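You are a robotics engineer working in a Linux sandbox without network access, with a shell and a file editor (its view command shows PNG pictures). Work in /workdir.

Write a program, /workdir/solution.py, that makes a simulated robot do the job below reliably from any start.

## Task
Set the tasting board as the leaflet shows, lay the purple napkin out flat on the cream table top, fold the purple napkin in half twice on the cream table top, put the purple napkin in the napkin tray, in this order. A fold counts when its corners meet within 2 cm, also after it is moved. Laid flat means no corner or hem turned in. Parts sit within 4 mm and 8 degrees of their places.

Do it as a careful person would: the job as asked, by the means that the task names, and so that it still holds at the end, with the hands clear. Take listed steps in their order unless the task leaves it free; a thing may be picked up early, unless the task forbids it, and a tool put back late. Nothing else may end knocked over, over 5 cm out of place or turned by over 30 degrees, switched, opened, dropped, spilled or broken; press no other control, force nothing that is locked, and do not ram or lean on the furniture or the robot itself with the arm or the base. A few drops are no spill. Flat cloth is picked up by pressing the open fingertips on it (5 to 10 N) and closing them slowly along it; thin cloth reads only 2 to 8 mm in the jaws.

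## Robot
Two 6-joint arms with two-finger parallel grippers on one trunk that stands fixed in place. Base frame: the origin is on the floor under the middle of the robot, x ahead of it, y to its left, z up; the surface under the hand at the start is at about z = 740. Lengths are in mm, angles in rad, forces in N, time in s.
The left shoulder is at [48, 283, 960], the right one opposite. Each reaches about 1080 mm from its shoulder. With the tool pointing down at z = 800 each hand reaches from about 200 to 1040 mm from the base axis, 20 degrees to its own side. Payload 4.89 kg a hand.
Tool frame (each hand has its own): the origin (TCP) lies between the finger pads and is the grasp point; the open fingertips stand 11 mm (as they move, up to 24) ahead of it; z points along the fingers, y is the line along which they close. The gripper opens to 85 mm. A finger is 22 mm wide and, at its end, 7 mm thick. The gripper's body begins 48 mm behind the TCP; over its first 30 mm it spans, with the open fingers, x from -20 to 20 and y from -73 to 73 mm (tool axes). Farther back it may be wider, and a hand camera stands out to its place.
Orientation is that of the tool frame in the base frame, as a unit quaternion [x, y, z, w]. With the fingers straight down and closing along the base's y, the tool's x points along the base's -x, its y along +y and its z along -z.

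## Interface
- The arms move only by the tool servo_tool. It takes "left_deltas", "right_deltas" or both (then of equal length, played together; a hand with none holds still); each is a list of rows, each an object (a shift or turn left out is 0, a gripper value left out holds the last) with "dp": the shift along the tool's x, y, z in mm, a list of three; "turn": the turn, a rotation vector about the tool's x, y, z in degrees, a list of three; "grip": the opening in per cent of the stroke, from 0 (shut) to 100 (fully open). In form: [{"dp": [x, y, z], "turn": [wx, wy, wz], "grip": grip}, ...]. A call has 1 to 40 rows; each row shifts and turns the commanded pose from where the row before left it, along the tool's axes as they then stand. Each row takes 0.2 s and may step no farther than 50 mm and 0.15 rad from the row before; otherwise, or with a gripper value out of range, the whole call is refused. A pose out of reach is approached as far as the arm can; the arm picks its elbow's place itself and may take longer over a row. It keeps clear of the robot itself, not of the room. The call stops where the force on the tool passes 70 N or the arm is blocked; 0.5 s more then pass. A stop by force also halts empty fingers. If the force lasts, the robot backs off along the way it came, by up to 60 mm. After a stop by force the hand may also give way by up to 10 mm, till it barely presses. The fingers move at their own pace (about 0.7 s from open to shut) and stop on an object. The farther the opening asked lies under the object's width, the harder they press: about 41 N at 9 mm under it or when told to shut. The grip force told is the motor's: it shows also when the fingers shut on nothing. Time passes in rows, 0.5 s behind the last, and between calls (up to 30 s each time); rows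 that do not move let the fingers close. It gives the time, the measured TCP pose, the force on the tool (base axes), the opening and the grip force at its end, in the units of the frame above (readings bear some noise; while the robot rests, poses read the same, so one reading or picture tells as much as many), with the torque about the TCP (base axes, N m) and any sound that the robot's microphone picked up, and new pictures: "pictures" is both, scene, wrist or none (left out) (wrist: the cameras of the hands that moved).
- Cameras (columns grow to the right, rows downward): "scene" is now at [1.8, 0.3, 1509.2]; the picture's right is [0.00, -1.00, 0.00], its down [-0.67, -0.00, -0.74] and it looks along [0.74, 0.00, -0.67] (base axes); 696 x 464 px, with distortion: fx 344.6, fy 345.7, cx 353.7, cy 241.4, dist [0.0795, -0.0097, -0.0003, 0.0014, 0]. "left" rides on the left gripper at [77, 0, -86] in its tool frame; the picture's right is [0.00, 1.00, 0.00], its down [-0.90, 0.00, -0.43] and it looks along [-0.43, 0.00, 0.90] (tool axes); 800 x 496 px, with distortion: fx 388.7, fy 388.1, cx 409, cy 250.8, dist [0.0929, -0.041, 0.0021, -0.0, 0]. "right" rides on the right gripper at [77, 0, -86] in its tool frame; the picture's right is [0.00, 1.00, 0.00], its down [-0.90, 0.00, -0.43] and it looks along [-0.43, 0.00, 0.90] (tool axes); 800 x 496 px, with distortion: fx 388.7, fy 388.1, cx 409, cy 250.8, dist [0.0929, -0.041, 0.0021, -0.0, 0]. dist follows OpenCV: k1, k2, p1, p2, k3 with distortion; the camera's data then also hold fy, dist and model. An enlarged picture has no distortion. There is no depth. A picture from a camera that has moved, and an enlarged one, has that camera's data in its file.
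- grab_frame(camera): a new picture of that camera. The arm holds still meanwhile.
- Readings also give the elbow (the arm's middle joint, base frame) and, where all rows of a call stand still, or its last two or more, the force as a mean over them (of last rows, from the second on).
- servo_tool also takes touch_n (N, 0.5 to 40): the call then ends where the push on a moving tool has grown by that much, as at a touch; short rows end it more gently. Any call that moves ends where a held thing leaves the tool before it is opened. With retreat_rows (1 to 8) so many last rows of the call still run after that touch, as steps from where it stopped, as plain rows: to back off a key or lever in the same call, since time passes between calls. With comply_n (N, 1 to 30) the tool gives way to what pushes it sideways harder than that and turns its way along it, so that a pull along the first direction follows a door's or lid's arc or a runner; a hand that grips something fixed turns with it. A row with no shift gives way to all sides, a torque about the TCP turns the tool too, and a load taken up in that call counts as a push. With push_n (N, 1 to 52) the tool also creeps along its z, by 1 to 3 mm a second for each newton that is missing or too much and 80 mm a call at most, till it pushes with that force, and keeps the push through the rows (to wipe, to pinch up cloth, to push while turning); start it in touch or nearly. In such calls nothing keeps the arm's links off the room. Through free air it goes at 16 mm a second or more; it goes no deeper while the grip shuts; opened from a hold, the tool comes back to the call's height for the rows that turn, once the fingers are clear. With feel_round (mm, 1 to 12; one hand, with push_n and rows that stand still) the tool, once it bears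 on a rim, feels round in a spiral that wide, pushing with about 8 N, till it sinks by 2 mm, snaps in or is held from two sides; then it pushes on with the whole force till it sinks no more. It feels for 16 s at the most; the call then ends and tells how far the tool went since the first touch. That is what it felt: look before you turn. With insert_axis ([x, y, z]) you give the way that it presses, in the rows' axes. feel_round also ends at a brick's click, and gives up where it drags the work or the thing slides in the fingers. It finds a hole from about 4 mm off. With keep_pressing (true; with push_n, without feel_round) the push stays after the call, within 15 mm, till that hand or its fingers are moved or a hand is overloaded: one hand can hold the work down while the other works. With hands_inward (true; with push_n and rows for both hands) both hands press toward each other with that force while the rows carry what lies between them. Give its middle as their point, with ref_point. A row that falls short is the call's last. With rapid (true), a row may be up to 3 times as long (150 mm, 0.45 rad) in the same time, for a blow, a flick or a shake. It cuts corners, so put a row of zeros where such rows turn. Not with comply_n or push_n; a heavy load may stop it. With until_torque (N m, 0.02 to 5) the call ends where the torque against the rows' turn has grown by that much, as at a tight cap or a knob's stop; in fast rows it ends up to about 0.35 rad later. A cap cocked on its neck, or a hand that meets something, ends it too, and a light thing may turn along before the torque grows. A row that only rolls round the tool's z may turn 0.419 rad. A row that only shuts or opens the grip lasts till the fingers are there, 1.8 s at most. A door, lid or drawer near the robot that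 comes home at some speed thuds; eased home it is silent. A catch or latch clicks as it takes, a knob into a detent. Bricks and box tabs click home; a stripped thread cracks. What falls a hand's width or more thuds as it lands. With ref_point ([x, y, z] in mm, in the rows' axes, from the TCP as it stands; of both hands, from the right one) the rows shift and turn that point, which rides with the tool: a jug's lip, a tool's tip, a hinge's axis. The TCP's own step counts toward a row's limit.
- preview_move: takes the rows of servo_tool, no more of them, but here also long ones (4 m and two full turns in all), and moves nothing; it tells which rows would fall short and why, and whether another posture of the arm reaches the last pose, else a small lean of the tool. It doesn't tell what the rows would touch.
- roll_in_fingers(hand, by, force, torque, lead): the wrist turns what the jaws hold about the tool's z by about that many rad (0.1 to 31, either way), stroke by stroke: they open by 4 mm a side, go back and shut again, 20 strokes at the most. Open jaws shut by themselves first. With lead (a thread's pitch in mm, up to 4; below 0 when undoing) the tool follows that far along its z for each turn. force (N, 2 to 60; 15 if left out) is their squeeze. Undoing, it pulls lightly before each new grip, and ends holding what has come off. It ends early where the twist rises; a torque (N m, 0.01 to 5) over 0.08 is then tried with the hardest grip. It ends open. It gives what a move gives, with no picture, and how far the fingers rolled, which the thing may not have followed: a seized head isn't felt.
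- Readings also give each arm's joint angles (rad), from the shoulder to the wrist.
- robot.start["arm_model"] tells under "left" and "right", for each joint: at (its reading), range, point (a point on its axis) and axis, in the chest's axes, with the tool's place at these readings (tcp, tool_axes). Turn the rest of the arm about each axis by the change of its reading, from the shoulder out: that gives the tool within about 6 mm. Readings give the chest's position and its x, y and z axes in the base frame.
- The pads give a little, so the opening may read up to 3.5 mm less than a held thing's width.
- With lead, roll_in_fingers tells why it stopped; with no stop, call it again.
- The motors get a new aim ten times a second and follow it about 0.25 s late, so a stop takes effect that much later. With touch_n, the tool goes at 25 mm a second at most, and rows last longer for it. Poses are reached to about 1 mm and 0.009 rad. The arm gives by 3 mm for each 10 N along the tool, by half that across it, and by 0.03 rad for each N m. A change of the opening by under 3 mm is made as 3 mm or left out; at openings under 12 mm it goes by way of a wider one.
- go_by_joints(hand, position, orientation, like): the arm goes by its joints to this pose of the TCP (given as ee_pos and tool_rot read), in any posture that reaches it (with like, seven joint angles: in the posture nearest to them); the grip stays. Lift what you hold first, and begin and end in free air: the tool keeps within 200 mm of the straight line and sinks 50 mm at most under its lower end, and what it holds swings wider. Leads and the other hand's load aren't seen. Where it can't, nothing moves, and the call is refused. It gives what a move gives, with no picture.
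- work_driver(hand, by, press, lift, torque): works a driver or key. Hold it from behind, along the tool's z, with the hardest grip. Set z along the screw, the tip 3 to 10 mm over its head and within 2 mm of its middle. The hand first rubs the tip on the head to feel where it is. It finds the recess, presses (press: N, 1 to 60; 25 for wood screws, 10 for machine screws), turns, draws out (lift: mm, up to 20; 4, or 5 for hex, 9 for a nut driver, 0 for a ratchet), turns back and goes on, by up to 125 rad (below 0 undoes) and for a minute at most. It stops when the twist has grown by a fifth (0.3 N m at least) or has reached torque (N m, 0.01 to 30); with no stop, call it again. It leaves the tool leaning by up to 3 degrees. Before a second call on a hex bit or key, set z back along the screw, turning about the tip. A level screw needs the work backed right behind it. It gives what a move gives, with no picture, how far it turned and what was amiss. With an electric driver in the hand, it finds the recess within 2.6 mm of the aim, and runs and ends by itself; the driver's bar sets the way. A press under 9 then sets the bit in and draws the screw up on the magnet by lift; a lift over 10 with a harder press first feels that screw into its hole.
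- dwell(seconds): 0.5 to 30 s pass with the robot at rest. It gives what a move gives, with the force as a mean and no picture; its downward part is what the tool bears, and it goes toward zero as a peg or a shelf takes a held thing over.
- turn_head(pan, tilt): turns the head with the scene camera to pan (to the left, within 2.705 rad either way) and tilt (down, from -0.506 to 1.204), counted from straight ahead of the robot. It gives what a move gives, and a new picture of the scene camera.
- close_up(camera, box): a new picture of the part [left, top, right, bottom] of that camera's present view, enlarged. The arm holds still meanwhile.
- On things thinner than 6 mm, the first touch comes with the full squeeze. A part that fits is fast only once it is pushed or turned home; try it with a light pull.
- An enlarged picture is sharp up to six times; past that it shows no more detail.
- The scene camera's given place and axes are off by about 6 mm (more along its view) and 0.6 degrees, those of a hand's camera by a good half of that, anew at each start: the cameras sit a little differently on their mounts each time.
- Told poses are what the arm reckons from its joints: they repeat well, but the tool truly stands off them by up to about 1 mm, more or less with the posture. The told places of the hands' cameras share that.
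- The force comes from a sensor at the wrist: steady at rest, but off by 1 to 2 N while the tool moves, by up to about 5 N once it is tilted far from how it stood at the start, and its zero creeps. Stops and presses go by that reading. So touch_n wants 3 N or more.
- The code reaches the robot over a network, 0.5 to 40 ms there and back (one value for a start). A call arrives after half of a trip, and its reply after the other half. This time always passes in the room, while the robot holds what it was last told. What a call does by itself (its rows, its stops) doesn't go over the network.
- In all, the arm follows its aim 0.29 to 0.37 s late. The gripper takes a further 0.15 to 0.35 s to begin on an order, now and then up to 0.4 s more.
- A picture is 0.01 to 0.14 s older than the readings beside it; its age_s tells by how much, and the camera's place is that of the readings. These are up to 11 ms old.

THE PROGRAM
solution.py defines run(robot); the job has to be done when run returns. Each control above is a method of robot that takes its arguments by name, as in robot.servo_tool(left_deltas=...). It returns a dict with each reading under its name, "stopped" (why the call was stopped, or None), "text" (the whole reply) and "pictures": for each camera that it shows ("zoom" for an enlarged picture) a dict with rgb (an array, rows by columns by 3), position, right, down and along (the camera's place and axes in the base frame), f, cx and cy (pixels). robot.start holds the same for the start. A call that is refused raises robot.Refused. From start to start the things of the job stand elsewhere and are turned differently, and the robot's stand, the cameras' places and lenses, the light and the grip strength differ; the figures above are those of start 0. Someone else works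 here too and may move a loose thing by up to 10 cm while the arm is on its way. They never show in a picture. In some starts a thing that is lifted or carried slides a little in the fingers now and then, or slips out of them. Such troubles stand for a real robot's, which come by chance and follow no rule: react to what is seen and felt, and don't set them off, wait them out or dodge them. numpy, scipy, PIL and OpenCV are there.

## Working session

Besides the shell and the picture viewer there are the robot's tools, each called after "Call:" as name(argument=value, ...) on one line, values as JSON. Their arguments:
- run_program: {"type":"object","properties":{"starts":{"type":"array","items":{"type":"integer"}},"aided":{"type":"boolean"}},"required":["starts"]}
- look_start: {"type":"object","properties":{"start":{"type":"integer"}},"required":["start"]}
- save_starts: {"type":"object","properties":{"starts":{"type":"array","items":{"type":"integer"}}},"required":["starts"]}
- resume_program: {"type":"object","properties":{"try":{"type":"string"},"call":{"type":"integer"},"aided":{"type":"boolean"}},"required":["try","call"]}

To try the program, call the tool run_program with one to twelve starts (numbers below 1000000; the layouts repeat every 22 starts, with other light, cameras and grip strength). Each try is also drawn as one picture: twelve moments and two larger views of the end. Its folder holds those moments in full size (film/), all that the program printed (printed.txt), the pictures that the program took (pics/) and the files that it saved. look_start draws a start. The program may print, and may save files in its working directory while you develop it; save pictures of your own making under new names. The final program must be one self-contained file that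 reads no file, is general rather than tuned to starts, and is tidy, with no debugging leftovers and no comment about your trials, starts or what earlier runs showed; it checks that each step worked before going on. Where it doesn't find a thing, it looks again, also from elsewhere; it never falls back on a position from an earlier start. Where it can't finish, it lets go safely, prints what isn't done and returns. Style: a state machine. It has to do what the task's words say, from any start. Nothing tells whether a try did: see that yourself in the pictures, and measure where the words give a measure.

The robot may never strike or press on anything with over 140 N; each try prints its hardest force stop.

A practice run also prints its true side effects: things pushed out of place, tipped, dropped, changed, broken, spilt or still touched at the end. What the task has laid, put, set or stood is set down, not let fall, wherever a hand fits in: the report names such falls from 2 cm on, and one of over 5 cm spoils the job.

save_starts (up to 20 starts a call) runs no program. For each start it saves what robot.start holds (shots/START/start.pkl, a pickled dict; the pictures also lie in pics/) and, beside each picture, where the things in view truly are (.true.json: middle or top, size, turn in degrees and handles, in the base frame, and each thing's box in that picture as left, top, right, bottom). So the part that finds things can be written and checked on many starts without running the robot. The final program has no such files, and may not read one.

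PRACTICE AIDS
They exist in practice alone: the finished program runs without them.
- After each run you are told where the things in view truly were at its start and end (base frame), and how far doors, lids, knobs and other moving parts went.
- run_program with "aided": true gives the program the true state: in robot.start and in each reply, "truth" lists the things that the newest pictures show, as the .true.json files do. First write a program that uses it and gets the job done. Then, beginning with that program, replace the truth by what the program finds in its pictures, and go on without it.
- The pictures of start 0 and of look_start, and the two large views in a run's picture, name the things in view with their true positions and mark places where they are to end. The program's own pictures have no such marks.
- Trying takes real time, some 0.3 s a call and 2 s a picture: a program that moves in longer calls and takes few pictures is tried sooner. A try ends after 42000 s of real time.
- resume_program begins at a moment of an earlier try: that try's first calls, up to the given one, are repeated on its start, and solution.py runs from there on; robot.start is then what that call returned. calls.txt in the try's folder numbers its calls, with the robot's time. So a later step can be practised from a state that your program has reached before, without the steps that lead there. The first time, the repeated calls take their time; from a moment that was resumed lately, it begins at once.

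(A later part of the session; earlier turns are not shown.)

```bash
cd /workdir; sed -n 330,560p src/f_job.py; cat dev/dbg.py dev/x5.py
```

```text
    def slide_board(self):
        scene = self.scene
        plan = plan_slide(scene.board, scene.blocks("board"), scene.table, *self.usable_holds())
        log("slide", plan and (plan[0], plan[1][0], plan[1][-1])) #DBG
        if plan is None:
            raise Stuck("the board is out of reach")
        hold, way = plan
        if not self.take_board(hold):
            return self.survey
        self.arms.move(hold.hand, *board_hands(board_way(scene.board, way[-1]), hold), step=14)
        self.let_go(WEBS[hold.web], 25, hold.hand)
        scene.board = way[-1]
        above = hand_pose(scene.board[:2] - [120, 0], TABLE + 170)
        self.arms.travel({hold.hand: within_reach(hold.hand, above)}, grip=STROKE)
        return self.fetch_board if scene.see_board(hold.hand) else self.survey

    # -- what the right hand does with signs and cups

    CUP_DIP, SIGN_DIP = 26.0, 42.0        # how far the fingertips reach down beside them
    CUP_WIDTH = (2 * CUP_RADIUS - 4.5, 2 * CUP_RADIUS + 3)

    def carry(self, target, hanging, margin, name):
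        """Take what the hand holds to above the target, no higher than the things on the way ask for."""
        now = self.arms.pose("right")
        poses = [now.toward(target, share) for share in np.linspace(0, 1, int(length(target.tip - now.tip) / 25) + 2)]
        tops = np.array([self.scene.height_over(pose.tip[None], margin + 25, name) for pose in poses])
        heights = np.maximum.accumulate(np.maximum(tops + hanging + np.where(tops > TABLE, 24, 12), now.tip[2]))
        path = [within_reach("right", pose.at(z=z)) for pose, z in zip(poses, heights)]
        return self.lead(path[:1], 10) and self.lead(path, 28)

    def lead(self, path, step):
        """Move what the right hand holds; tells whether it is still held."""
        width = self.arms.width("right")
        return self.arms.move("right", *path, step=step) and self.arms.holds("right", width - 3, width + 3)

    def lower(self, pose, above, force=4, step=2.5):
        """Go down to the pose, the last part by touch; tells how far above it the hand stopped."""
        start = pose.at(z=min(pose.tip[2] + above, self.arms.pose("right").tip[2]))
        self.arms.move("right", start, step=15)
        self.arms.settle("right", start, 0.4)
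        self.arms.move("right", pose.at(z=pose.tip[2] - 4), step=step, touch_n=force)
        return self.arms.pose("right").tip[2] - pose.tip[2]

    def sink(self, seated, nudges):
        """Let the held part down at the pose, then at small shifts from it, until it sinks into its seat."""
        for nudge in nudges:
            short = self.lower(seated.at(seated.tip[:2] + turned(nudge, seated.yaw)), SEAT_DEPTH + 3, step=1.5)
            log("SINK", nudge, short, self.arms.pose("right").tip[:2] - seated.tip[:2]) #DBG
            if short < 3:
                return True
            if not self.lead([self.arms.pose("right").at(z=seated.tip[2] + SEAT_DEPTH + 3)], 5):
                break
        return False

    def feel_top(self, beside):
        """Touch the board's top with the held part, which may have slid in the fingers, and rise a little.

        Gives the hand's height at which the part is seated.
        """
        self.lower(beside.at(z=beside.tip[2] + SEAT_DEPTH), 24)
        z = self.arms.pose("right").tip[2]
        log("TOP", z - beside.tip[2] - SEAT_DEPTH) #DBG
        self.arms.move("right", beside.at(z=z + 3), step=4)
        return z - SEAT_DEPTH

    def over_seat(self, seated, hanging, margin, name):
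        """Carry the held part to its seat, wherever the board now is; seated() gives the hand's pose there."""
        for _ in range(3):
            if not self.carry(seated(), hanging, margin, name):
                return False
            if self.scene.see_board("right"):
                return True
            self.scene.search_board()
        raise Stuck("the board cannot be made out")

    def let_go(self, opening, rise, hand="right"):
        self.arms.grip(hand, opening)
        now = self.arms.pose(hand)
        self.arms.move(hand, now.at(z=now.tip[2] + rise), step=15)

    def set_down(self, hand):
        """Lower whatever the hand still holds until it touches, and let go."""
        arms = self.arms
        if arms.holds(hand, 0.8, STROKE):
            arms.move(hand, arms.pose(hand).at(z=TABLE + 6), touch_n=5)
        self.let_go(np.clip(arms.width(hand) + 20, 50, STROKE), 40, hand)

    def lost(self):
        """Something has left its place in the fingers: free them and look over the table again."""
        self.set_down("right")
        return self.survey

    def best_grip(self, place, z, yaws, opening, name):
        """The most upright grip with one of these yaws that the arm reaches and the fingers have room for."""
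        blocks, options = self.scene.blocks(name), []
        for yaw, tilt in product(yaws, (0, 6, -6, 12, -12, 18, -18, 25, -25)):
            pose = hand_pose(place, z, yaw, tilt * along(yaw))
            if overreach("right", pose.at(z=z + 35)) < -2:
                room = clearance(hand_points(pose, opening), blocks)
                options.append((abs(tilt) + 0.03 * abs(yaw) - 4 * min(room, 12), pose))
        if not options:
            raise Stuck("the " + name + " is out of reach")
        return min(options, key=lambda option: option[0])[1]

    def take_cup(self, colour):
        """Look at a cup from above and grip it; gives the hand's pose, or None."""
        arms, scene = self.arms, self.scene
        arms.park("left")
        z = TABLE + CUP_HEIGHT - self.CUP_DIP
        grip = self.best_grip(scene.cups[colour], z, range(-90, 91, 10), 66, colour + " cup")
        arms.travel({"right": within_reach("right", grip.at(z=FREE_HEIGHT))}, grip=STROKE)
        if not scene.see_cup("right", colour):
            return None
        grip = grip.at(scene.cups[colour])
        arms.move("right", grip.at(z=z + 30), grip=66, step=25)
        arms.settle("right", grip.at(z=z + 30))
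        if arms.move("right", grip, touch_n=5):
            arms.grip("right", 2 * CUP_RADIUS - 6.5)
            if arms.holds("right", *self.CUP_WIDTH):
                return grip
        self.let_go(66, 35)
        return None

    def set_sign(self):
        self.count("set the signs", 12)
        arms, scene = self.arms, self.scene
        seat, colour = next(pair for pair in zip(SEATS, self.orders[0]) if pair[0] not in scene.set_signs)
        arms.park("left")
        sign = scene.signs[colour]
        facing = hand_pose(sign[:2] - turned((0, 25), sign[2]), FREE_HEIGHT, sign[2] + 90)
        arms.travel({"right": within_reach("right", facing)}, grip=STROKE)
        if not scene.see_sign("right", colour):
            return self.survey
        sign = scene.signs[colour]
        turn = wrap(scene.board[2] - sign[2])
        yaws = [yaw for yaw in (sign[2], sign[2] + 180) if abs(nearest(yaw + turn, 0, 360)) < 150]
        grip = self.best_grip(sign[:2], HOLDER_FLOOR + SIGN_HEIGHT - self.SIGN_DIP, yaws, 24, colour + " sign")
        above = grip.at(z=grip.tip[2] + self.SIGN_DIP + 7)
        arms.move("right", within_reach("right", grip.at(z=FREE_HEIGHT)), above, grip=24)
        arms.settle("right", above)
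        if arms.move("right", grip, touch_n=5):
            arms.settle("right", grip)
            arms.grip("right", 0)
        if not arms.holds("right", 1, 7):
            return self.lost
        del scene.signs[colour]

        def in_slot(aside=0.0):
            slot = scene.seat(seat, SLOT_LINE - aside)
            turn = wrap(slot[2] - sign[2])
            yaw = nearest(grip.yaw + turn, 0, 360)
            return hand_pose(slot[:2] + aside * along(yaw), BOARD_TOP - SEAT_DEPTH + SIGN_HEIGHT - self.SIGN_DIP,
                             yaw, turned(grip.lean, turn))

        if not (self.lead([grip.at(z=grip.tip[2] + 14)], 5)
                and self.over_seat(in_slot, SIGN_HEIGHT - self.SIGN_DIP, 30, colour + " sign")
                and self.insert_sign(seat, in_slot(8.0))):
            return self.lost
        self.let_go(24, self.SIGN_DIP + 10)
        scene.set_signs[seat] = colour
        return self.next_on_board

    def insert_sign(self, seat, beside):
        """Hold the sign beside its slot, see the way from there and sink it in; False if it is lost."""
        arms, scene = self.arms, self.scene
        for nudges in (((0, 0), (0, 0.7), (0, -0.7)), ((0, 0), (0.9, 0), (-0.9, 0)), ((0, 0), (0, 1.4), (0, -1.4))):
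            z = self.feel_top(beside)
            view, tip = arms.look("right"), arms.pose("right").tip
            way = way_to_slot(view, scene.seat(seat, SLOT_LINE), raised(tip, BOARD_TOP + tip[2] - z - SEAT_DEPTH))
            if arms.holds("right", 1, 7) and self.sink(beside.at(tip[:2] + way, z), nudges):
                return True
            if not arms.holds("right", 1, 7):
                return False
        raise Stuck("a sign does not go into its slot")

    def set_cup(self):
        self.count("set the cups", 12)
        scene = self.scene
        seat, colour = next(pair for pair in zip(SEATS, self.orders[1]) if pair[0] not in scene.set_cups)
        grip = self.take_cup(colour)
        if grip is None:
            return self.survey
        del scene.cups[colour]

        def in_well():
            well = scene.seat(seat, WELL_LINE)
            yaw = nearest(well[2] + 90, 0)
            return hand_pose(well[:2], grip.tip[2] + BOARD_TOP - SEAT_DEPTH - TABLE, yaw, turned(grip.lean, yaw - grip.yaw))

        if not (self.over_seat(in_well, CUP_HEIGHT - self.CUP_DIP, 45, colour + " cup") and self.insert_cup(in_well())):
            return self.lost
        self.let_go(60, self.CUP_DIP + 15)
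        scene.set_cups[seat] = colour
        return self.next_on_board

    def insert_cup(self, seated):
        """Let the cup down into its well, feeling for it if it meets the rim; False if it is lost."""
        short = self.lower(seated, SEAT_DEPTH + 22, step=3)
        log("CUP short", short) #DBG
        if short < 3:
            return True
        if not self.lead([seated.at(z=seated.tip[2] + short + SEAT_DEPTH + 3)], 5):
            return False
        z = self.feel_top(seated.at(seated.tip[:2] + turned((0, 7), seated.yaw)))
        nudges = [(0, 0), *(1.5 * along(np.arange(90, 450, 60))), *(2.8 * along(np.arange(0, 360, 45)))]
        if self.sink(seated.at(z=z), nudges) or not self.arms.holds("right", *self.CUP_WIDTH):
            return self.arms.holds("right", *self.CUP_WIDTH)
        raise Stuck("a cup does not go into its well")

    def check_board(self):
        scene = self.scene
        scene.survey()
        signs, cups = scene.missing_parts()
        if not (signs or cups):
            self.done.add(SET)
            return self.make_room
        self.count("set the board", 3)
        for parts, seats in ((scene.set_signs, signs), (scene.set_cups, cups)):
            for seat in seats:
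                del parts[seat]
        return self.survey


# ---- debugging harness (not part of the final program)
import time, pickle, traceback
np.set_printoptions(precision=1, suppress=True, linewidth=200)
LOG=open('log.txt','w'); T0=time.time()
def log(*a): print(*[np.round(x,2) if isinstance(x,float) else x for x in a],file=LOG,flush=True)
class Spy:
    def __init__(s,robot):
        s.r=robot; s.start=robot.start; s.Refused=robot.Refused; s.n=0; s.rec=[]; s.truth={}; s.note('start',{},robot.start)
    def note(s,name,kw,L):
        T=L.get('truth') or []
        if T:
            s.now=T
            for nm in set(t['name'] for t in T):
                new=[t for t in T if t['name']==nm]
                s.truth[nm]=new
        if L.get('pictures'): s.rec.append(dict(n=s.n,cams=list(L['pictures']),**{k:v for k,v in L.items() if k not in('pictures','text','arm_model')}))
        if name in('servo_tool','dwell'):
            hs=[h for h in HANDS if h+'_deltas' in kw] or HANDS
            log(' #%d t%.1f w%.0f'%(s.n,L['time_s'],time.time()-T0),*['%s%s F%s w%.1f g%.0f'%(h[0],L[h+'_ee_pos'],L[h+'_force'],L[h+'_grip_width'],L[h+'_grasp_force']) for h in hs],*[k for k in kw if 'deltas' not in k],(L['stopped'] or '')[:70],*[l[:140] for l in L['text'].split('\n') if any(w in l for w in('reach','clear of','short','sound','thud','click'))])
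        elif name!='start': log(' #%d'%s.n,name,kw.get('camera',''))
    def __getattr__(s,name):
        f=getattr(s.r,name)
        def g(**kw):
            s.n+=1; L=f(**kw)
            s.note(name,kw,L)
            return L
        return g
_Arms=Arms
class Arms(_Arms):
    def __init__(s,robot):
        global SPY
        SPY=Spy(robot); _Arms.__init__(s,SPY)
def tr(name,key='centre'): return [t for t in SPY.truth.get(name,[]) if key in t]
def trpose(t): return np.array([*t['centre'][:2],t['yaw']],float)
def I(a): return np.round(a).astype(int).tolist()
VARIANT=dict(overhang=20,peak=0.485)
def debug_napkin(outline,tag='look'):
    for t in getattr(SPY,'now',[]):
        if t['name']=='purple napkin': log('   NAP',tag,I(t['own_corners']),t['lies_open'],t['top_z'])
def debug_hands(tag):
    SPY.grab_frame(camera='scene'); debug_napkin(None,tag)
def debug_start(job,state): return state
def debug_end(job):
    pickle.dump(SPY.rec,open('rec.pkl','wb')); log('END',time.time()-T0)
_run=run
def run(robot):
    try: _run(robot)
    except Exception:
        log(traceback.format_exc()); print(traceback.format_exc()[-600:]); debug_end(None)

def debug_start(job,state):
    k=int(round(SPY.start['pictures']['scene']['f']*10))
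    VARIANT.update(overhang=(18,21)[k%2],peak=(0.47,0.5)[k//2%2]); log('VAR',VARIANT); print(*VARIANT.values())
    def rigid():
        s=state
        try:
            while s!=job.make_room:
                log("STATE", s.__name__); s=s()
        except Stuck as e:
            print('RIGID STUCK',e); log('RIGID STUCK',e); job.withdraw()
        return job.make_room
    return rigid
```

```bash
cd /workdir; cat src/b_see.py src/c_find.py src/c_look.py
```

```text
# ------------------------------------------------------------------ seeing

HUES = {"purple": (28, 75, 0.2), "blue": (100, 150, 0.35), "green": (-158, -108, 0.24),
        "yellow": (-97, -72, 0.45), "wood": (-68, -41, 0.25), "brown": (-46, 15, 0.1),
        "red": (-22, 8, 0.55)}            # hue from, hue to, least saturation
CELL = 4.0
GRID = np.stack(np.meshgrid(np.arange(500, 1200, CELL), np.arange(-860, 860, CELL), indexing="ij"), -1)
Fit = namedtuple("Fit", "pose support count")


class View:
    """A picture with its camera. Colours are taken relative to the cream table top."""

    def __init__(self, picture, shift=0.0):
        self.origin = np.array(picture["position"], float) + shift
        self.axes = np.array([picture["right"], picture["down"], picture["along"]], float)
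        self.focal = np.array([picture["f"], picture.get("fy", picture["f"])], float)
        self.middle = np.array([picture["cx"], picture["cy"]], float)
        self.lens = np.array(picture.get("dist", np.zeros(5)), float)
        raw = np.asarray(picture["rgb"], np.float32)
        self.rgb = cv2.GaussianBlur(raw / self.cream(raw), (0, 0), 0.7)
        red, green, blue = cv2.split(np.log(self.rgb + 0.02))
        self.hue = np.degrees(np.arctan2(blue - green, red - green))
        self.saturation = np.hypot(blue - green, red - green)
        self.light, self.peak = self.rgb.min(2), self.rgb.max(2)
        self.hidden = self.robot_parts()

    def robot_parts(self):
        """Mask of what is dark grey and reaches into the picture from its border."""
        grey = np.uint8((self.peak < 0.42) & (self.saturation < 0.24))
        _, labels = cv2.connectedComponents(cv2.morphologyEx(grey, cv2.MORPH_OPEN, np.ones((7, 7))))
        border = np.r_[labels[0], labels[-1], labels[:, 0], labels[:, -1]]
        parts = cv2.dilate(np.uint8(np.isin(labels, border[border > 0])), np.ones((9, 9)))
        return parts | cv2.dilate(parts, np.ones((31, 31))) & (self.saturation < 0.4) & (self.peak < 0.72) & (self.hue > 70)

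    @staticmethod
    def cream(raw):
        pixels = raw[::3, ::3].reshape(-1, 3) + 1
        red, green, blue = pixels.T
        pale = pixels[(green > 90) & (abs(red / green - 1.1) < 0.14) & (abs(blue / green - 0.86) < 0.14)]
        if len(pale) < 200:
            return np.float32([210, 195, 165])
        low, high = np.percentile(pale[:, 1], [40, 80])
        return np.median(pale[(pale[:, 1] >= low) & (pale[:, 1] <= high)], 0)

    def pixels(self, points):
        seen = (np.asarray(points, float) - self.origin) @ self.axes.T
        x, y = (np.clip(seen[..., i] / np.maximum(seen[..., 2], 1), -1.7, 1.7) for i in (0, 1))
        k1, k2, p1, p2, k3 = self.lens
        r2 = np.minimum(x * x + y * y, 3)
        gain = 1 + k1 * r2 + k2 * r2 ** 2 + k3 * r2 ** 3
        return self.middle + self.focal * np.stack([x * gain + 2 * p1 * x * y + p2 * (r2 + 2 * x * x),
                                                    y * gain + 2 * p2 * x * y + p1 * (r2 + 2 * y * y)], -1)

    def rays(self, pixels):
        bent = (np.asarray(pixels, float).reshape(-1, 1, 2) - self.middle) / self.focal
        return unit(raised(cv2.undistortPoints(bent, np.eye(3), self.lens).reshape(-1, 2), 1.0) @ self.axes)

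    def points(self, pixels, z):
        """Where the rays through these pixels reach the height z."""
        rays = self.rays(pixels)
        return self.origin + rays * ((z - self.origin[2]) / rays[:, 2])[:, None]

    @staticmethod
    def read(image, pixels, outside=0.0):
        """Values of an image at a 2-D array of pixel places."""
        return cv2.remap(np.float32(image), np.float32(pixels), None, cv2.INTER_LINEAR, borderValue=outside)

    def visible(self, pixels):
        return self.read(self.hidden, pixels, 1.0) < 0.01

    def hide(self, points):
        """Leave the outline of these 3-D points out of all later searches."""
        hull = cv2.convexHull(np.int32(self.pixels(points)))
        cv2.fillConvexPoly(self.hidden, hull, 1)
        cv2.polylines(self.hidden, [hull], True, 1, 7)

    def mask(self, name):
        if name == "cream":
            return (self.saturation < 0.17) & (self.light > 0.55)
        low, high, least = HUES[name]
        found = (self.hue > low) & (self.hue < high) & (self.saturation > least)
        if name == "red":
            return found & ((self.peak > 0.5) | (self.saturation > 1))
        if name == "blue":
            return found & (self.light < 0.5)
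        return found & (self.peak < 0.62) if name == "brown" else found

    def shows(self, name, points, slack):
        """The share of these 3-D points that have the colour within so many mm of them."""
        size = 2 * int(slack * self.focal[0] / length(points.mean(0) - self.origin)) + 1
        pixels = self.pixels(points)[None]
        visible = self.visible(pixels)
        return self.read(cv2.dilate(np.uint8(self.mask(name)), np.ones((size, size))), pixels)[visible].sum() / max(visible.sum(), 1)


def evidence(views, name, points, miss=-1):
    """For a 2-D array of 3-D points: 1 where the views show the colour, miss where not, 0 unseen."""
    votes = seen = 0.0
    for view in views:
        pixels = view.pixels(points)
        visible = view.visible(pixels)
        votes = votes + visible * (miss + (1 - miss) * view.read(view.mask(name), pixels))
        seen = seen + visible
    return np.float32(votes / np.maximum(seen, 1))


def best_match(chart, size, yaws, margin=16):
    """Score and pose of the rectangle that the chart's evidence fills best and exceeds least."""
    half = int(length(np.array(size)) / 2 + margin) // int(CELL) + 1
    cells = CELL * np.moveaxis(np.mgrid[-half:half + 1, -half:half + 1], 0, -1)
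    matches = []
    for yaw in yaws:
        away = gap(cells, np.array([0, 0, yaw]), size)
        inside, around = away < 0, (away > 4) & (away < 4 + margin)
        kernel = np.float32(inside / inside.sum() - 0.5 * around / around.sum())
        score = cv2.filter2D(chart, -1, kernel, borderType=cv2.BORDER_CONSTANT)
        matches.append((score.max(), np.r_[GRID.reshape(-1, 2)[score.argmax()], yaw]))
    return max(matches, key=lambda match: match[0])


def edge_offsets(view, points, tangents, span):
    """Search across an outline for the step from dark inside to light outside.

    Gives the outline's normals in the picture, the offsets of the steps in pixels, the pixels
    per mm, which points are in view and which of them have a step.
    """
    pixels = view.pixels(points)
    normals = unit(view.pixels(points + tangents) - pixels)[:, ::-1] * [1, -1]
    scale = view.focal[0] / np.maximum((points - view.origin) @ view.axes[2], 1)
    far = int(min(span * scale.max(), 40)) + 4
    steps = np.arange(-far, far + 0.1, 0.5)
    lines = pixels[:, None] + steps[:, None] * normals[:, None]
    profile = view.read(view.light, lines)
    rise = (profile[:, 4:] - profile[:, :-4]) * view.visible(lines[:, 2:-2])
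    steps = steps[2:-2]
    near = np.exp(-0.5 * (steps / (span * scale[:, None] + 1)) ** 2)
    rows, best = np.arange(len(points)), np.clip((rise * near).argmax(1), 1, len(steps) - 2)
    before, peak, after = (rise[rows, best + i] for i in (-1, 0, 1))
    offsets = steps[best] + np.clip(0.25 * (after - before) / np.maximum(2 * peak - before - after, 1e-6), -1, 1)
    visible = view.visible(pixels[None])[0]
    return normals, offsets, scale, visible, visible & (peak > 0.035)


def silhouette(view, shape, step):
    """Points and tangents along the edges that bound a convex 3-D shape in a view."""
    seen = (shape - view.origin) @ view.axes.T
    hull = shape[cv2.convexHull(np.float32(1000 * seen[:, :2] / np.maximum(seen[:, 2:], 1)),
                                returnPoints=False).ravel()]
    points, tangents = [], []
    for a, b in zip(hull, np.roll(hull, -1, 0)):
        count = int(length(b - a) / step) + 1
        points.append(a + (b - a) * (np.arange(count)[:, None] + 0.5) / count)
        tangents.append(np.tile(unit(b - a), (count, 1)))
    return np.vstack(points), np.vstack(tangents)


def fit(views, shapes, pose, spans=(12, 8, 4, 2, 1.5), free=(1, 1, 0, 1), step=4.0):
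    """Move a thing, made of convex shapes darker than their surround, onto its edges in the views.

    free tells which of x, y, z and yaw may change; a change of z comes back as a fourth value.
    """
    state, free = np.array([pose[0], pose[1], 0, pose[2]], float), np.array(free, bool)
    support = count = 0
    for span in spans:
        slopes, misses, count = [], [], 0
        for view in views:
            parts = [silhouette(view, placed(shape, state[[0, 1, 3]]) + [0, 0, state[2]], step) for shape in shapes]
            points, tangents = (np.vstack(part) for part in zip(*parts))
            normals, offsets, scale, visible, found = edge_offsets(view, points, tangents, span)
            swing = np.radians(1) * raised(turned(points[:, :2] - state[:2], 90), 0)
            moves = [view.pixels(points + move) - view.pixels(points) for move in (*np.eye(3), swing)]
            slopes.append(((np.stack(moves, 1) * normals[:, None]).sum(-1) / scale[:, None])[found])
            misses.append((offsets / scale)[found])
            count += visible.sum()
        slopes, misses, change = np.vstack(slopes)[:, free], np.concatenate(misses), np.zeros(free.sum())
        for tolerance in np.geomspace(span, span / 4, 6):
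            weighted = slopes.T / (1 + ((misses - slopes @ change) / tolerance) ** 2) ** 2
            change = np.linalg.solve(weighted @ slopes + 0.3 * np.eye(len(change)), weighted @ misses)
        state[free] += change
        support = (abs(misses - slopes @ change) < (1.2 if len(views) == 1 else 3.5)).sum() / max(count, 1)
    return Fit(state[[0, 1, 3, 2]] if free[2] else state[[0, 1, 3]], support, count)


# ------------------------------------------------------------------ finding the rigid things

BOARD_SHAPES = [prism(rectangle(BOARD_SIZE), TABLE, BOARD_TOP),
                *(raised(circle(22.5, (u, WELL_LINE)), BOARD_TOP) for u in SEATS),
                *(raised(rectangle(SLOT_SIZE, (u, SLOT_LINE)), BOARD_TOP) for u in SEATS)]
HOLDER_SHAPE = prism(rectangle(HOLDER_SIZE), TABLE, HOLDER_FLOOR)
TRAY_SHAPE = prism(rectangle(TRAY_SIZE), TABLE, TRAY_TOP)
FINGERTIP = {"near": 9.8, "far": -10.7, "ahead": 8.9}      # the edges that the hand camera sees, in tool axes


def cup_rim(foot):
    return raised(circle(CUP_RADIUS), foot + CUP_HEIGHT)


def cup_shape(foot=TABLE):
    return np.vstack([raised(circle(19), foot), cup_rim(foot)])


def sign_shape(foot):
    return prism(rectangle(SIGN_SIZE), foot + 8, foot + SIGN_HEIGHT)


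def mount_error(views, tool, rotation, opening):
    """How far a hand camera sits off its told place, in tool axes, from where it sees the open fingers.

    tool and rotation are the tool's place and orientation at the last view.
    """
    light = cv2.resize(np.max([view.light for view in views], 0), None, fx=3, fy=3, interpolation=cv2.INTER_CUBIC)
    _, labels = cv2.connectedComponents(cv2.morphologyEx(np.uint8(light < 0.6), cv2.MORPH_OPEN, np.ones((9, 9))))
    fingers = np.uint8(np.isin(labels, labels[-1][labels[-1] > 0]))
    rows, columns = np.nonzero(cv2.morphologyEx(fingers, cv2.MORPH_GRADIENT, np.ones((3, 3))))
    rays = rotation.inv().apply(views[-1].rays((np.c_[columns, rows] - 1) / 3))
    rays = rays[rays[:, 0] > -1.02 * rays[:, 2]]
    slopes, sums = [], []
    for side in (1, -1):
        x, y, z = rays[side * rays[:, 1] > 0].T
        if len(x) < 200:
            return None
        top, tip, flank = (np.median(v[v < np.percentile(v, 0.5) + 0.005]) for v in (-x / z, side * y / z, -side * y / x))
        slopes += [[1, 0, top], [0, side, -tip], [flank, side, 0]]
        sums += [FINGERTIP["near"] + top * FINGERTIP["ahead"], opening / 2 - tip * FINGERTIP["ahead"],
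                 opening / 2 + flank * FINGERTIP["far"]]
    place = np.linalg.lstsq(np.array(slopes), np.array(sums), rcond=None)[0]
    error = place - rotation.inv().apply(views[-1].origin - tool)
    return error if abs(np.array(slopes) @ place - sums).max() < 1.0 and length(error) < 28 else None


def find_table(views):
    """Pose of the table top, with its long side across."""
    chart = evidence(views, "cream", raised(GRID, TABLE))
    xs, ys = GRID[:, 0, 0], GRID[0, :, 1]
    front = xs[np.argmax(np.cumsum(0.3 - chart[:50, abs(ys) < 400].mean(1)))] + CELL / 2
    band = chart[(xs > front + 8) & (xs < front + 300)].mean(0)
    half = int(TABLE_SIZE[1] / 2 / CELL)
    ends = np.r_[[-1] * 4, [1] * 4, np.zeros(2 * half - 7), [1] * 4, [-1] * 4]
    return np.array([front + TABLE_SIZE[0] / 2, ys[np.correlate(band, ends, "same").argmax()], 0])


def table_chart(views, name, z, table, miss=-1):
    return evidence(views, name, raised(GRID, z), miss) * (gap(GRID, table - [18, 0, 0], TABLE_SIZE) < -8)


def fit_board(views, pose, spans=(12, 8, 4, 2, 1.5)):
    """Pose of the board near the given one. A single view may misjudge its distance, so that is left free."""
    found = fit(views, BOARD_SHAPES, pose, spans)
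    pose = found.pose
    if len(views) == 1:
        found = fit(views, BOARD_SHAPES, pose, (4, 2, 1.5), (1, 1, 1, 1))
        sight = views[0].axes[2]
        pose = found.pose[:3] - np.r_[sight[:2] / sight[2] * found.pose[3], 0]
    log('board',found,pose) #DBG
    return pose if found.support > 0.45 and found.count > 80 else None


def find_board(views, table, holder):
    chart = np.max([table_chart(views, name, BOARD_TOP - 8, table) for name in ("wood", *COLOURS)], 0)
    if holder is not None:
        chart[gap(GRID, holder, HOLDER_SIZE) < 0] *= 0.3
    score, pose = best_match(chart, BOARD_SIZE, range(0, 180, 4))
    log('boardscore',score) #DBG
    if score < 0.4:
        return None
    pose = fit(views, BOARD_SHAPES[:1], pose).pose
    return fit_board(views, max((fit(views, BOARD_SHAPES, pose + [0, 0, turn], (4, 2)) for turn in (0, 180)),
                                key=lambda found: found.support).pose, (4, 2, 1.5))


def find_tray(views, table):
    score, pose = best_match(table_chart(views, "brown", TRAY_TOP - 8, table), TRAY_SIZE, range(0, 90, 4))
    log('trayscore',score) #DBG
    return fit(views, [TRAY_SHAPE], pose).pose if score > 0.5 else None


def fit_holder(views, pose):
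    found = fit(views, [HOLDER_SHAPE], pose)
    log('holder',found) #DBG
    return found.pose if found.support > 0.35 and found.count > 30 else None


def find_holder(views, table, board):
    chart = table_chart(views, "wood", HOLDER_FLOOR, table)
    for colour in COLOURS:
        chart[table_chart(views, colour, HOLDER_FLOOR, table) > -0.5] = 0
    if board is not None:
        chart[gap(GRID, board, BOARD_SIZE) < 14] = 0
    score, pose = best_match(chart, HOLDER_SIZE, range(-180, 0, 3))
    return fit_holder(views, pose) if score > 0.4 else None


def sign_score(views, colour, pose, foot, shifts):
    """How well the views show a sign standing at the pose, for each shift along its face."""
    u = np.arange(-30, 30.1, 2)
    places = placed(np.outer(np.add.outer(shifts, u), AHEAD), pose)
    chart = evidence(views, colour, np.stack([raised(places, foot + z) for z in (22, 28, 34, 57, 58.5)]))
    weights = np.where(abs(u) < 19, 1 / 19, np.where(abs(u) > 23, -0.5 / 8, 0))
    return np.minimum(*(part.mean(0).reshape(len(shifts), -1) @ weights for part in (chart[:3], chart[3:])))


def find_sign(views, colour, holder):
    """Pose of the sign of this colour as it stands in the holder."""
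    shifts = np.arange(-110, 111, 2.0)
    score = sign_score(views, colour, holder, HOLDER_FLOOR, shifts)
    log('signscore',colour,score.max()) #DBG
    if score.max() < 0.1:
        return None
    pose = np.r_[placed(shifts[score.argmax()] * AHEAD, holder), holder[2]]
    pose = fit(views, [sign_shape(HOLDER_FLOOR)], pose, (4, 2, 1.5), (1, 1, 0, 0), 2).pose
    return np.r_[placed(local(pose, holder) * AHEAD, holder), holder[2]]


def way_to_slot(view, slot, foot):
    """The shift that takes a sign, whose foot hovers just over the board, over the slot beside it.

    Both are seen at their ends toward the camera: the slot by the seams that continue its sides.
    """
    frame = np.r_[slot[:2], nearest(slot[2], heading(view.origin - foot))]
    us, vs = np.arange(-4, 34, 0.1), np.arange(-16, 16, 0.1)
    patch = view.read(view.rgb, view.pixels(raised(placed(np.stack(np.meshgrid(us, vs, indexing="ij"), -1), frame), BOARD_TOP)))
    light = np.log(patch.mean(2) + 0.02)
    seams = gaussian_filter1d(light[us > 26].mean(0), 4, order=2)
    slot_v = vs[np.argmax(np.where(abs(vs) < 3.2, np.roll(seams, 35) + np.roll(seams, -35), -1))]
    steps = gaussian_filter1d(light[:, abs(vs - slot_v) < 2].mean(1), 3, order=1)
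    slot_u = us[np.argmax(np.where(abs(us - SLOT_SIZE[0] / 2) < 5, steps, -1))]

    chroma = patch / patch.sum(2, keepdims=True)
    beside = abs(vs - local(foot, frame)[1])
    wood, paint = (np.median(chroma[rows][:, beside < 1.5], (0, 1)) for rows in (us > 31, us < -1))
    painted = np.clip((chroma - wood) @ unit(paint - wood) / length(paint - wood), 0, 1)
    sign_u = us[0] + 0.1 * (painted[:, beside < 1.5].mean(1) > 0.5).sum()
    end = gaussian_filter1d(painted[abs(us - sign_u + 3.5) < 2.5].mean(0), 3, order=1)
    sign_v = vs[np.argmax(np.where(beside < 2.5, np.roll(end, 25) - np.roll(end, -25), -1))]
    log('slot',slot_u,slot_v,'sign',sign_u,sign_v-local(foot,frame)[1]) #DBG
    seen = view.pixels(raised(placed((sign_u, sign_v), frame), BOARD_TOP))
    return placed((slot_u - (SLOT_SIZE[0] - SIGN_SIZE[0]) / 2, slot_v), frame) - view.points(seen, foot[2])[0, :2]


def fit_cup(views, place, foot=TABLE, spans=(8, 4, 2, 1.5)):
    found = fit(views, [cup_rim(foot)], np.r_[place, 0], spans, (1, 1, 0, 0))
    log('cup',found) #DBG
    return found.pose[:2] if found.support > 0.3 and found.count > 10 else None


def find_cup(views, colour, table, taken=()):
    """Place of the cup of this colour, found by its rim; taken are the places of other cups."""
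    chart = table_chart(views, colour, TABLE + CUP_HEIGHT, table, 0)
    for place in taken:
        chart[length(GRID - place) < 28] = 0
    radius = CELL * length(np.moveaxis(np.mgrid[-10:11, -10:11], 0, -1))
    rim, around = abs(radius - CUP_RADIUS + 2) < 3, abs(radius - CUP_RADIUS - 10) < 4
    score = cv2.filter2D(chart, -1, np.float32(rim / rim.sum() - 0.5 * around / around.sum()))
    log('cupscore',colour,score.max()) #DBG
    return fit_cup(views, GRID.reshape(-1, 2)[score.argmax()]) if score.max() > 0.15 else None


# ------------------------------------------------------------------ reading the leaflet

def find_plan(view):
    """Corners (clockwise from top left) of the leaflet's drawing of the board from above."""
    paper = cv2.morphologyEx(np.uint8(view.mask("cream")), cv2.MORPH_CLOSE, np.ones((2, 2)))
    ink = cv2.morphologyEx(1 - paper, cv2.MORPH_OPEN, np.ones((5, 5)))
    plans = []
    for contour in cv2.findContours(ink, cv2.RETR_LIST, cv2.CHAIN_APPROX_NONE)[0]:
        x, y, width, height = cv2.boundingRect(contour)
        area, inner = cv2.contourArea(contour), np.s_[y:y + height, x:x + width]
        if (width > 40 and 2.3 < width / height < 6 and area > 0.85 * np.prod(cv2.minAreaRect(contour)[1])
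                and view.mask("yellow")[inner].mean() > 0.01 and paper[inner].mean() < 0.35):
            points = contour[:, 0]
            plans.append((area, points[[np.argmax(points @ way) for way in ((-1, -1), (1, -1), (1, 1), (-1, 1))]]))
    return max(plans, key=lambda plan: plan[0])[1] if plans else None


def read_plan(view, corners):
    """The colours of the signs and of the cups, in the order of SEATS."""
    tints = [view.saturation * part for part in np.moveaxis(along(view.hue), -1, 0)]
    inks = along(np.array([np.mean(HUES[colour][:2]) for colour in COLOURS]))
    bar = np.stack(np.meshgrid(np.arange(-16, 17, 2), np.arange(-1.5, 2)), -1).reshape(-1, 2)
    ring = np.vstack([circle(radius) for radius in (21.5, 22.5, 23.5)])

    def order(patch, line, way):
        to_picture = cv2.getPerspectiveTransform(np.float32(way * rectangle(BOARD_SIZE)[[1, 0, 3, 2]]), np.float32(corners))
        pixels = cv2.perspectiveTransform(np.float32([patch + (seat, line) for seat in SEATS]), to_picture)
        fits = np.stack([view.read(tint, pixels).mean(1) for tint in tints], 1) @ inks.T
        second, best = sorted((fits[range(len(SEATS)), choice].sum(), choice) for choice in permutations(range(len(SEATS))))[-2:]
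        return best[0] - second[0], [COLOURS[i] for i in best[1]]

    way = max((1, -1), key=lambda way: order(bar, SLOT_LINE, way)[0])
    margins, orders = zip(order(bar, SLOT_LINE, way), order(ring, WELL_LINE, way))
    log("margins", margins) #DBG
    return orders if min(margins) > 0.1 else None


# ------------------------------------------------------------------ seeing the napkin

class Sheet(namedtuple("Sheet", "corners lack bulge")):
    """A four-sided outline. Its corners run far left, near left, near right, far right.

    lack is the most by which the cloth falls short of a corner, bulge how far it strays from a side.
    """

    @property
    def centre(self):
        return self.corners.mean(0)

    @property
    def near(self):
        return self.corners[1:3]

    @property
    def far(self):
        return self.corners[[0, 3]]

    @property
    def depths(self):
        return length(self.far - self.near)

    @property
    def widths(self):
        return length(self.corners[[0, 1]] - self.corners[[3, 2]])

    def misfit(self, depth, width):
        return abs(np.r_[self.depths - depth, self.widths - width]).max()

    def folded_to(self, depth, width):
        """Tells whether the outline is that of a fold of this size whose corners meet."""
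        shares = np.r_[self.depths / depth, self.widths / width]
        return shares.min() > 0.87 and shares.max() < 1.085 and self.lack < 25


def table_front(view, guess, y):
    """The x of the table's front edge beside this y, or None."""
    xs = guess + np.arange(-24, 24, 0.5)
    pixels = view.pixels(raised(np.stack(np.meshgrid(xs, y + np.arange(-300, 301, 5)), -1), TABLE))
    light = view.read(view.light, pixels, np.nan)
    rise = np.nan_to_num(light[:, 8:] - light[:, :-8])
    clear = (rise.max(1) > 0.15) & (light[:, -1] > 0.6) & (view.read(view.mask("purple"), pixels).max(1) == 0)
    if clear.sum() < 8:
        return None
    weights = np.maximum(rise[clear] - 0.6 * rise[clear].max(1)[:, None], 0)
    return np.median(weights @ xs[4:-4] / weights.sum(1))


def cloth_outline(view, around, z=TABLE + 2):
    """The outline of the purple cloth on the level z, anticlockwise in steps of 1 mm, or None."""
    steps = np.arange(-330.0, 330.0)
    grid = np.stack(np.meshgrid(steps, steps, indexing="ij"), -1) + around[:2]
    tint = view.saturation * (along(view.hue) @ along(np.mean(HUES["purple"][:2])))
    purple = view.mask("purple")
    if purple.sum() < 300:
        return None
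    inside = view.read(cv2.dilate(np.uint8(purple), np.ones((5, 5))) * tint, view.pixels(raised(grid, z)))
    inside = cv2.morphologyEx(np.uint8(inside > 0.4 * np.median(tint[purple])), cv2.MORPH_CLOSE, np.ones((3, 3)))
    contours = cv2.findContours(inside, cv2.RETR_EXTERNAL, cv2.CHAIN_APPROX_NONE)[0]
    cells = max(contours, key=cv2.contourArea, default=np.zeros((1, 1, 2), np.int32))[:, 0]
    if cv2.contourArea(cells) < 5000:
        return None
    outline = grid[cells[:, 1], cells[:, 0]]
    outline = np.mean([np.roll(outline, shift, 0) for shift in range(-2, 3)], 0)
    way = np.r_[0, np.cumsum(length(np.diff(outline, axis=0)))]
    outline = np.stack([np.interp(np.arange(0, way[-1]), way, part) for part in outline.T], 1)
    return outline if cv2.contourArea(np.float32(outline), oriented=True) > 0 else outline[::-1]


def far_edge(view, tip, side):
    """The x at which the cloth on the table ends ahead of a fingertip that rests on it, or None."""
    xs, ys = tip[0] + np.arange(-15, 100, 0.5), tip[1] + side * np.arange(-70, 12, 2)
    pixels = view.pixels(raised(np.stack(np.meshgrid(xs, ys), -1), TABLE + 1))
    purple, visible = view.read(view.mask("purple"), pixels) > 0.5, view.visible(pixels)
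    lasts = np.where(purple, np.arange(len(xs)), -1)[:, :-6].max(1)
    clear = (lasts > 0) & visible[np.arange(len(ys)), lasts + 6]
    log("FAR", clear.sum(), (xs[lasts] - tip[0])[clear][::4]) #DBG
    return np.median(xs[lasts[clear]]) if clear.sum() >= 5 else None


def in_full_view(view, outline, z):
    """Tells whether the view shows what lies all round the outline."""
    return len(outline) > 0 and view.visible(view.pixels(raised(outline[::4, None] + circle(6)[::6], z))).all()


def straight_part(points):
    """Middle, direction and greatest deviation of the line through points."""
    middle = points.mean(0)
    direction = np.linalg.svd(points - middle, full_matrices=False)[2][0]
    direction *= np.sign(direction @ (points[-1] - points[0]))
    return middle, direction, abs((points - middle) @ turned(direction, 90)).max()


def crossing(first, second):
    """Where two lines, each a point and a direction, meet."""
    steps = np.linalg.lstsq(np.c_[first[1], -second[1]], second[0] - first[0], rcond=None)[0]
    return first[0] + steps[0] * first[1]


def four_sided(outline):
    yaw = wrap(cv2.minAreaRect(np.float32(outline))[2], 90)
    rings = [np.roll(outline, -np.argmax(outline @ diagonal), 0) for diagonal in along(yaw + np.arange(45, 360, 90))]
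    corners = np.array([crossing(straight_part(ring[-85:-22]), straight_part(ring[22:85])) for ring in rings])
    corners = np.clip(corners, outline.min(0) - 100, outline.max(0) + 100)
    away = length(outline[:, None] - corners)
    strays = length(outline[::3, None] - traced(corners, 2)).min(1)
    return Sheet(corners, away.min(0).max(), strays[away[::3].min(1) > 22].max(initial=0))


def near_hem(outline):
    """The stretch of the outline, from left to right, that looks most like a whole hem facing the robot."""
    bends, turns = (wrap(heading(np.roll(outline, -span, 0) - outline) - heading(outline - np.roll(outline, span, 0)))
                    for span in (12, 35))
    tips = np.flatnonzero((bends > 18) & (bends == np.max([np.roll(bends, i) for i in range(-10, 11)], 0)))
    options = [(-np.inf, np.roll(outline, 100 - outline[:, 0].argmin(), 0)[:200])]
    for first, last in permutations(tips, 2):
        steps = (first + np.arange((last - first) % len(outline) + 1)) % len(outline)
        arc = outline[steps]
        if 90 < len(arc) < NAPKIN + 35 and length(arc[-1] - arc[0]) > 80:
            hull = np.int32(np.sort(cv2.convexHull(np.float32(arc), returnPoints=False).ravel()))
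            hull = np.unique(np.r_[0, hull, len(arc) - 1])
            dent = max(((arc[a:b + 1] - arc[a]) @ turned(unit(arc[b] - arc[a]), 90)).max() for a, b in zip(hull, hull[1:]))
            options.append((min(len(arc), NAPKIN) + np.minimum(bends[[first, last]], 80).sum()
                            - 7 * max(dent - 7, 0) - 3.5 * max(turns[steps[55:-55]].max(initial=0) - 62, 0)
                            + 170 * unit(arc[0] - arc[-1])[1], arc))
    return max(options, key=lambda option: option[0])[1]


def inward(outline, tip):
    """The way from a tip of the outline into the cloth."""
    ring = np.roll(outline, -length(outline - tip).argmin(), 0)
    return turned(unit(ring[14] - ring[-14]), 90)
```

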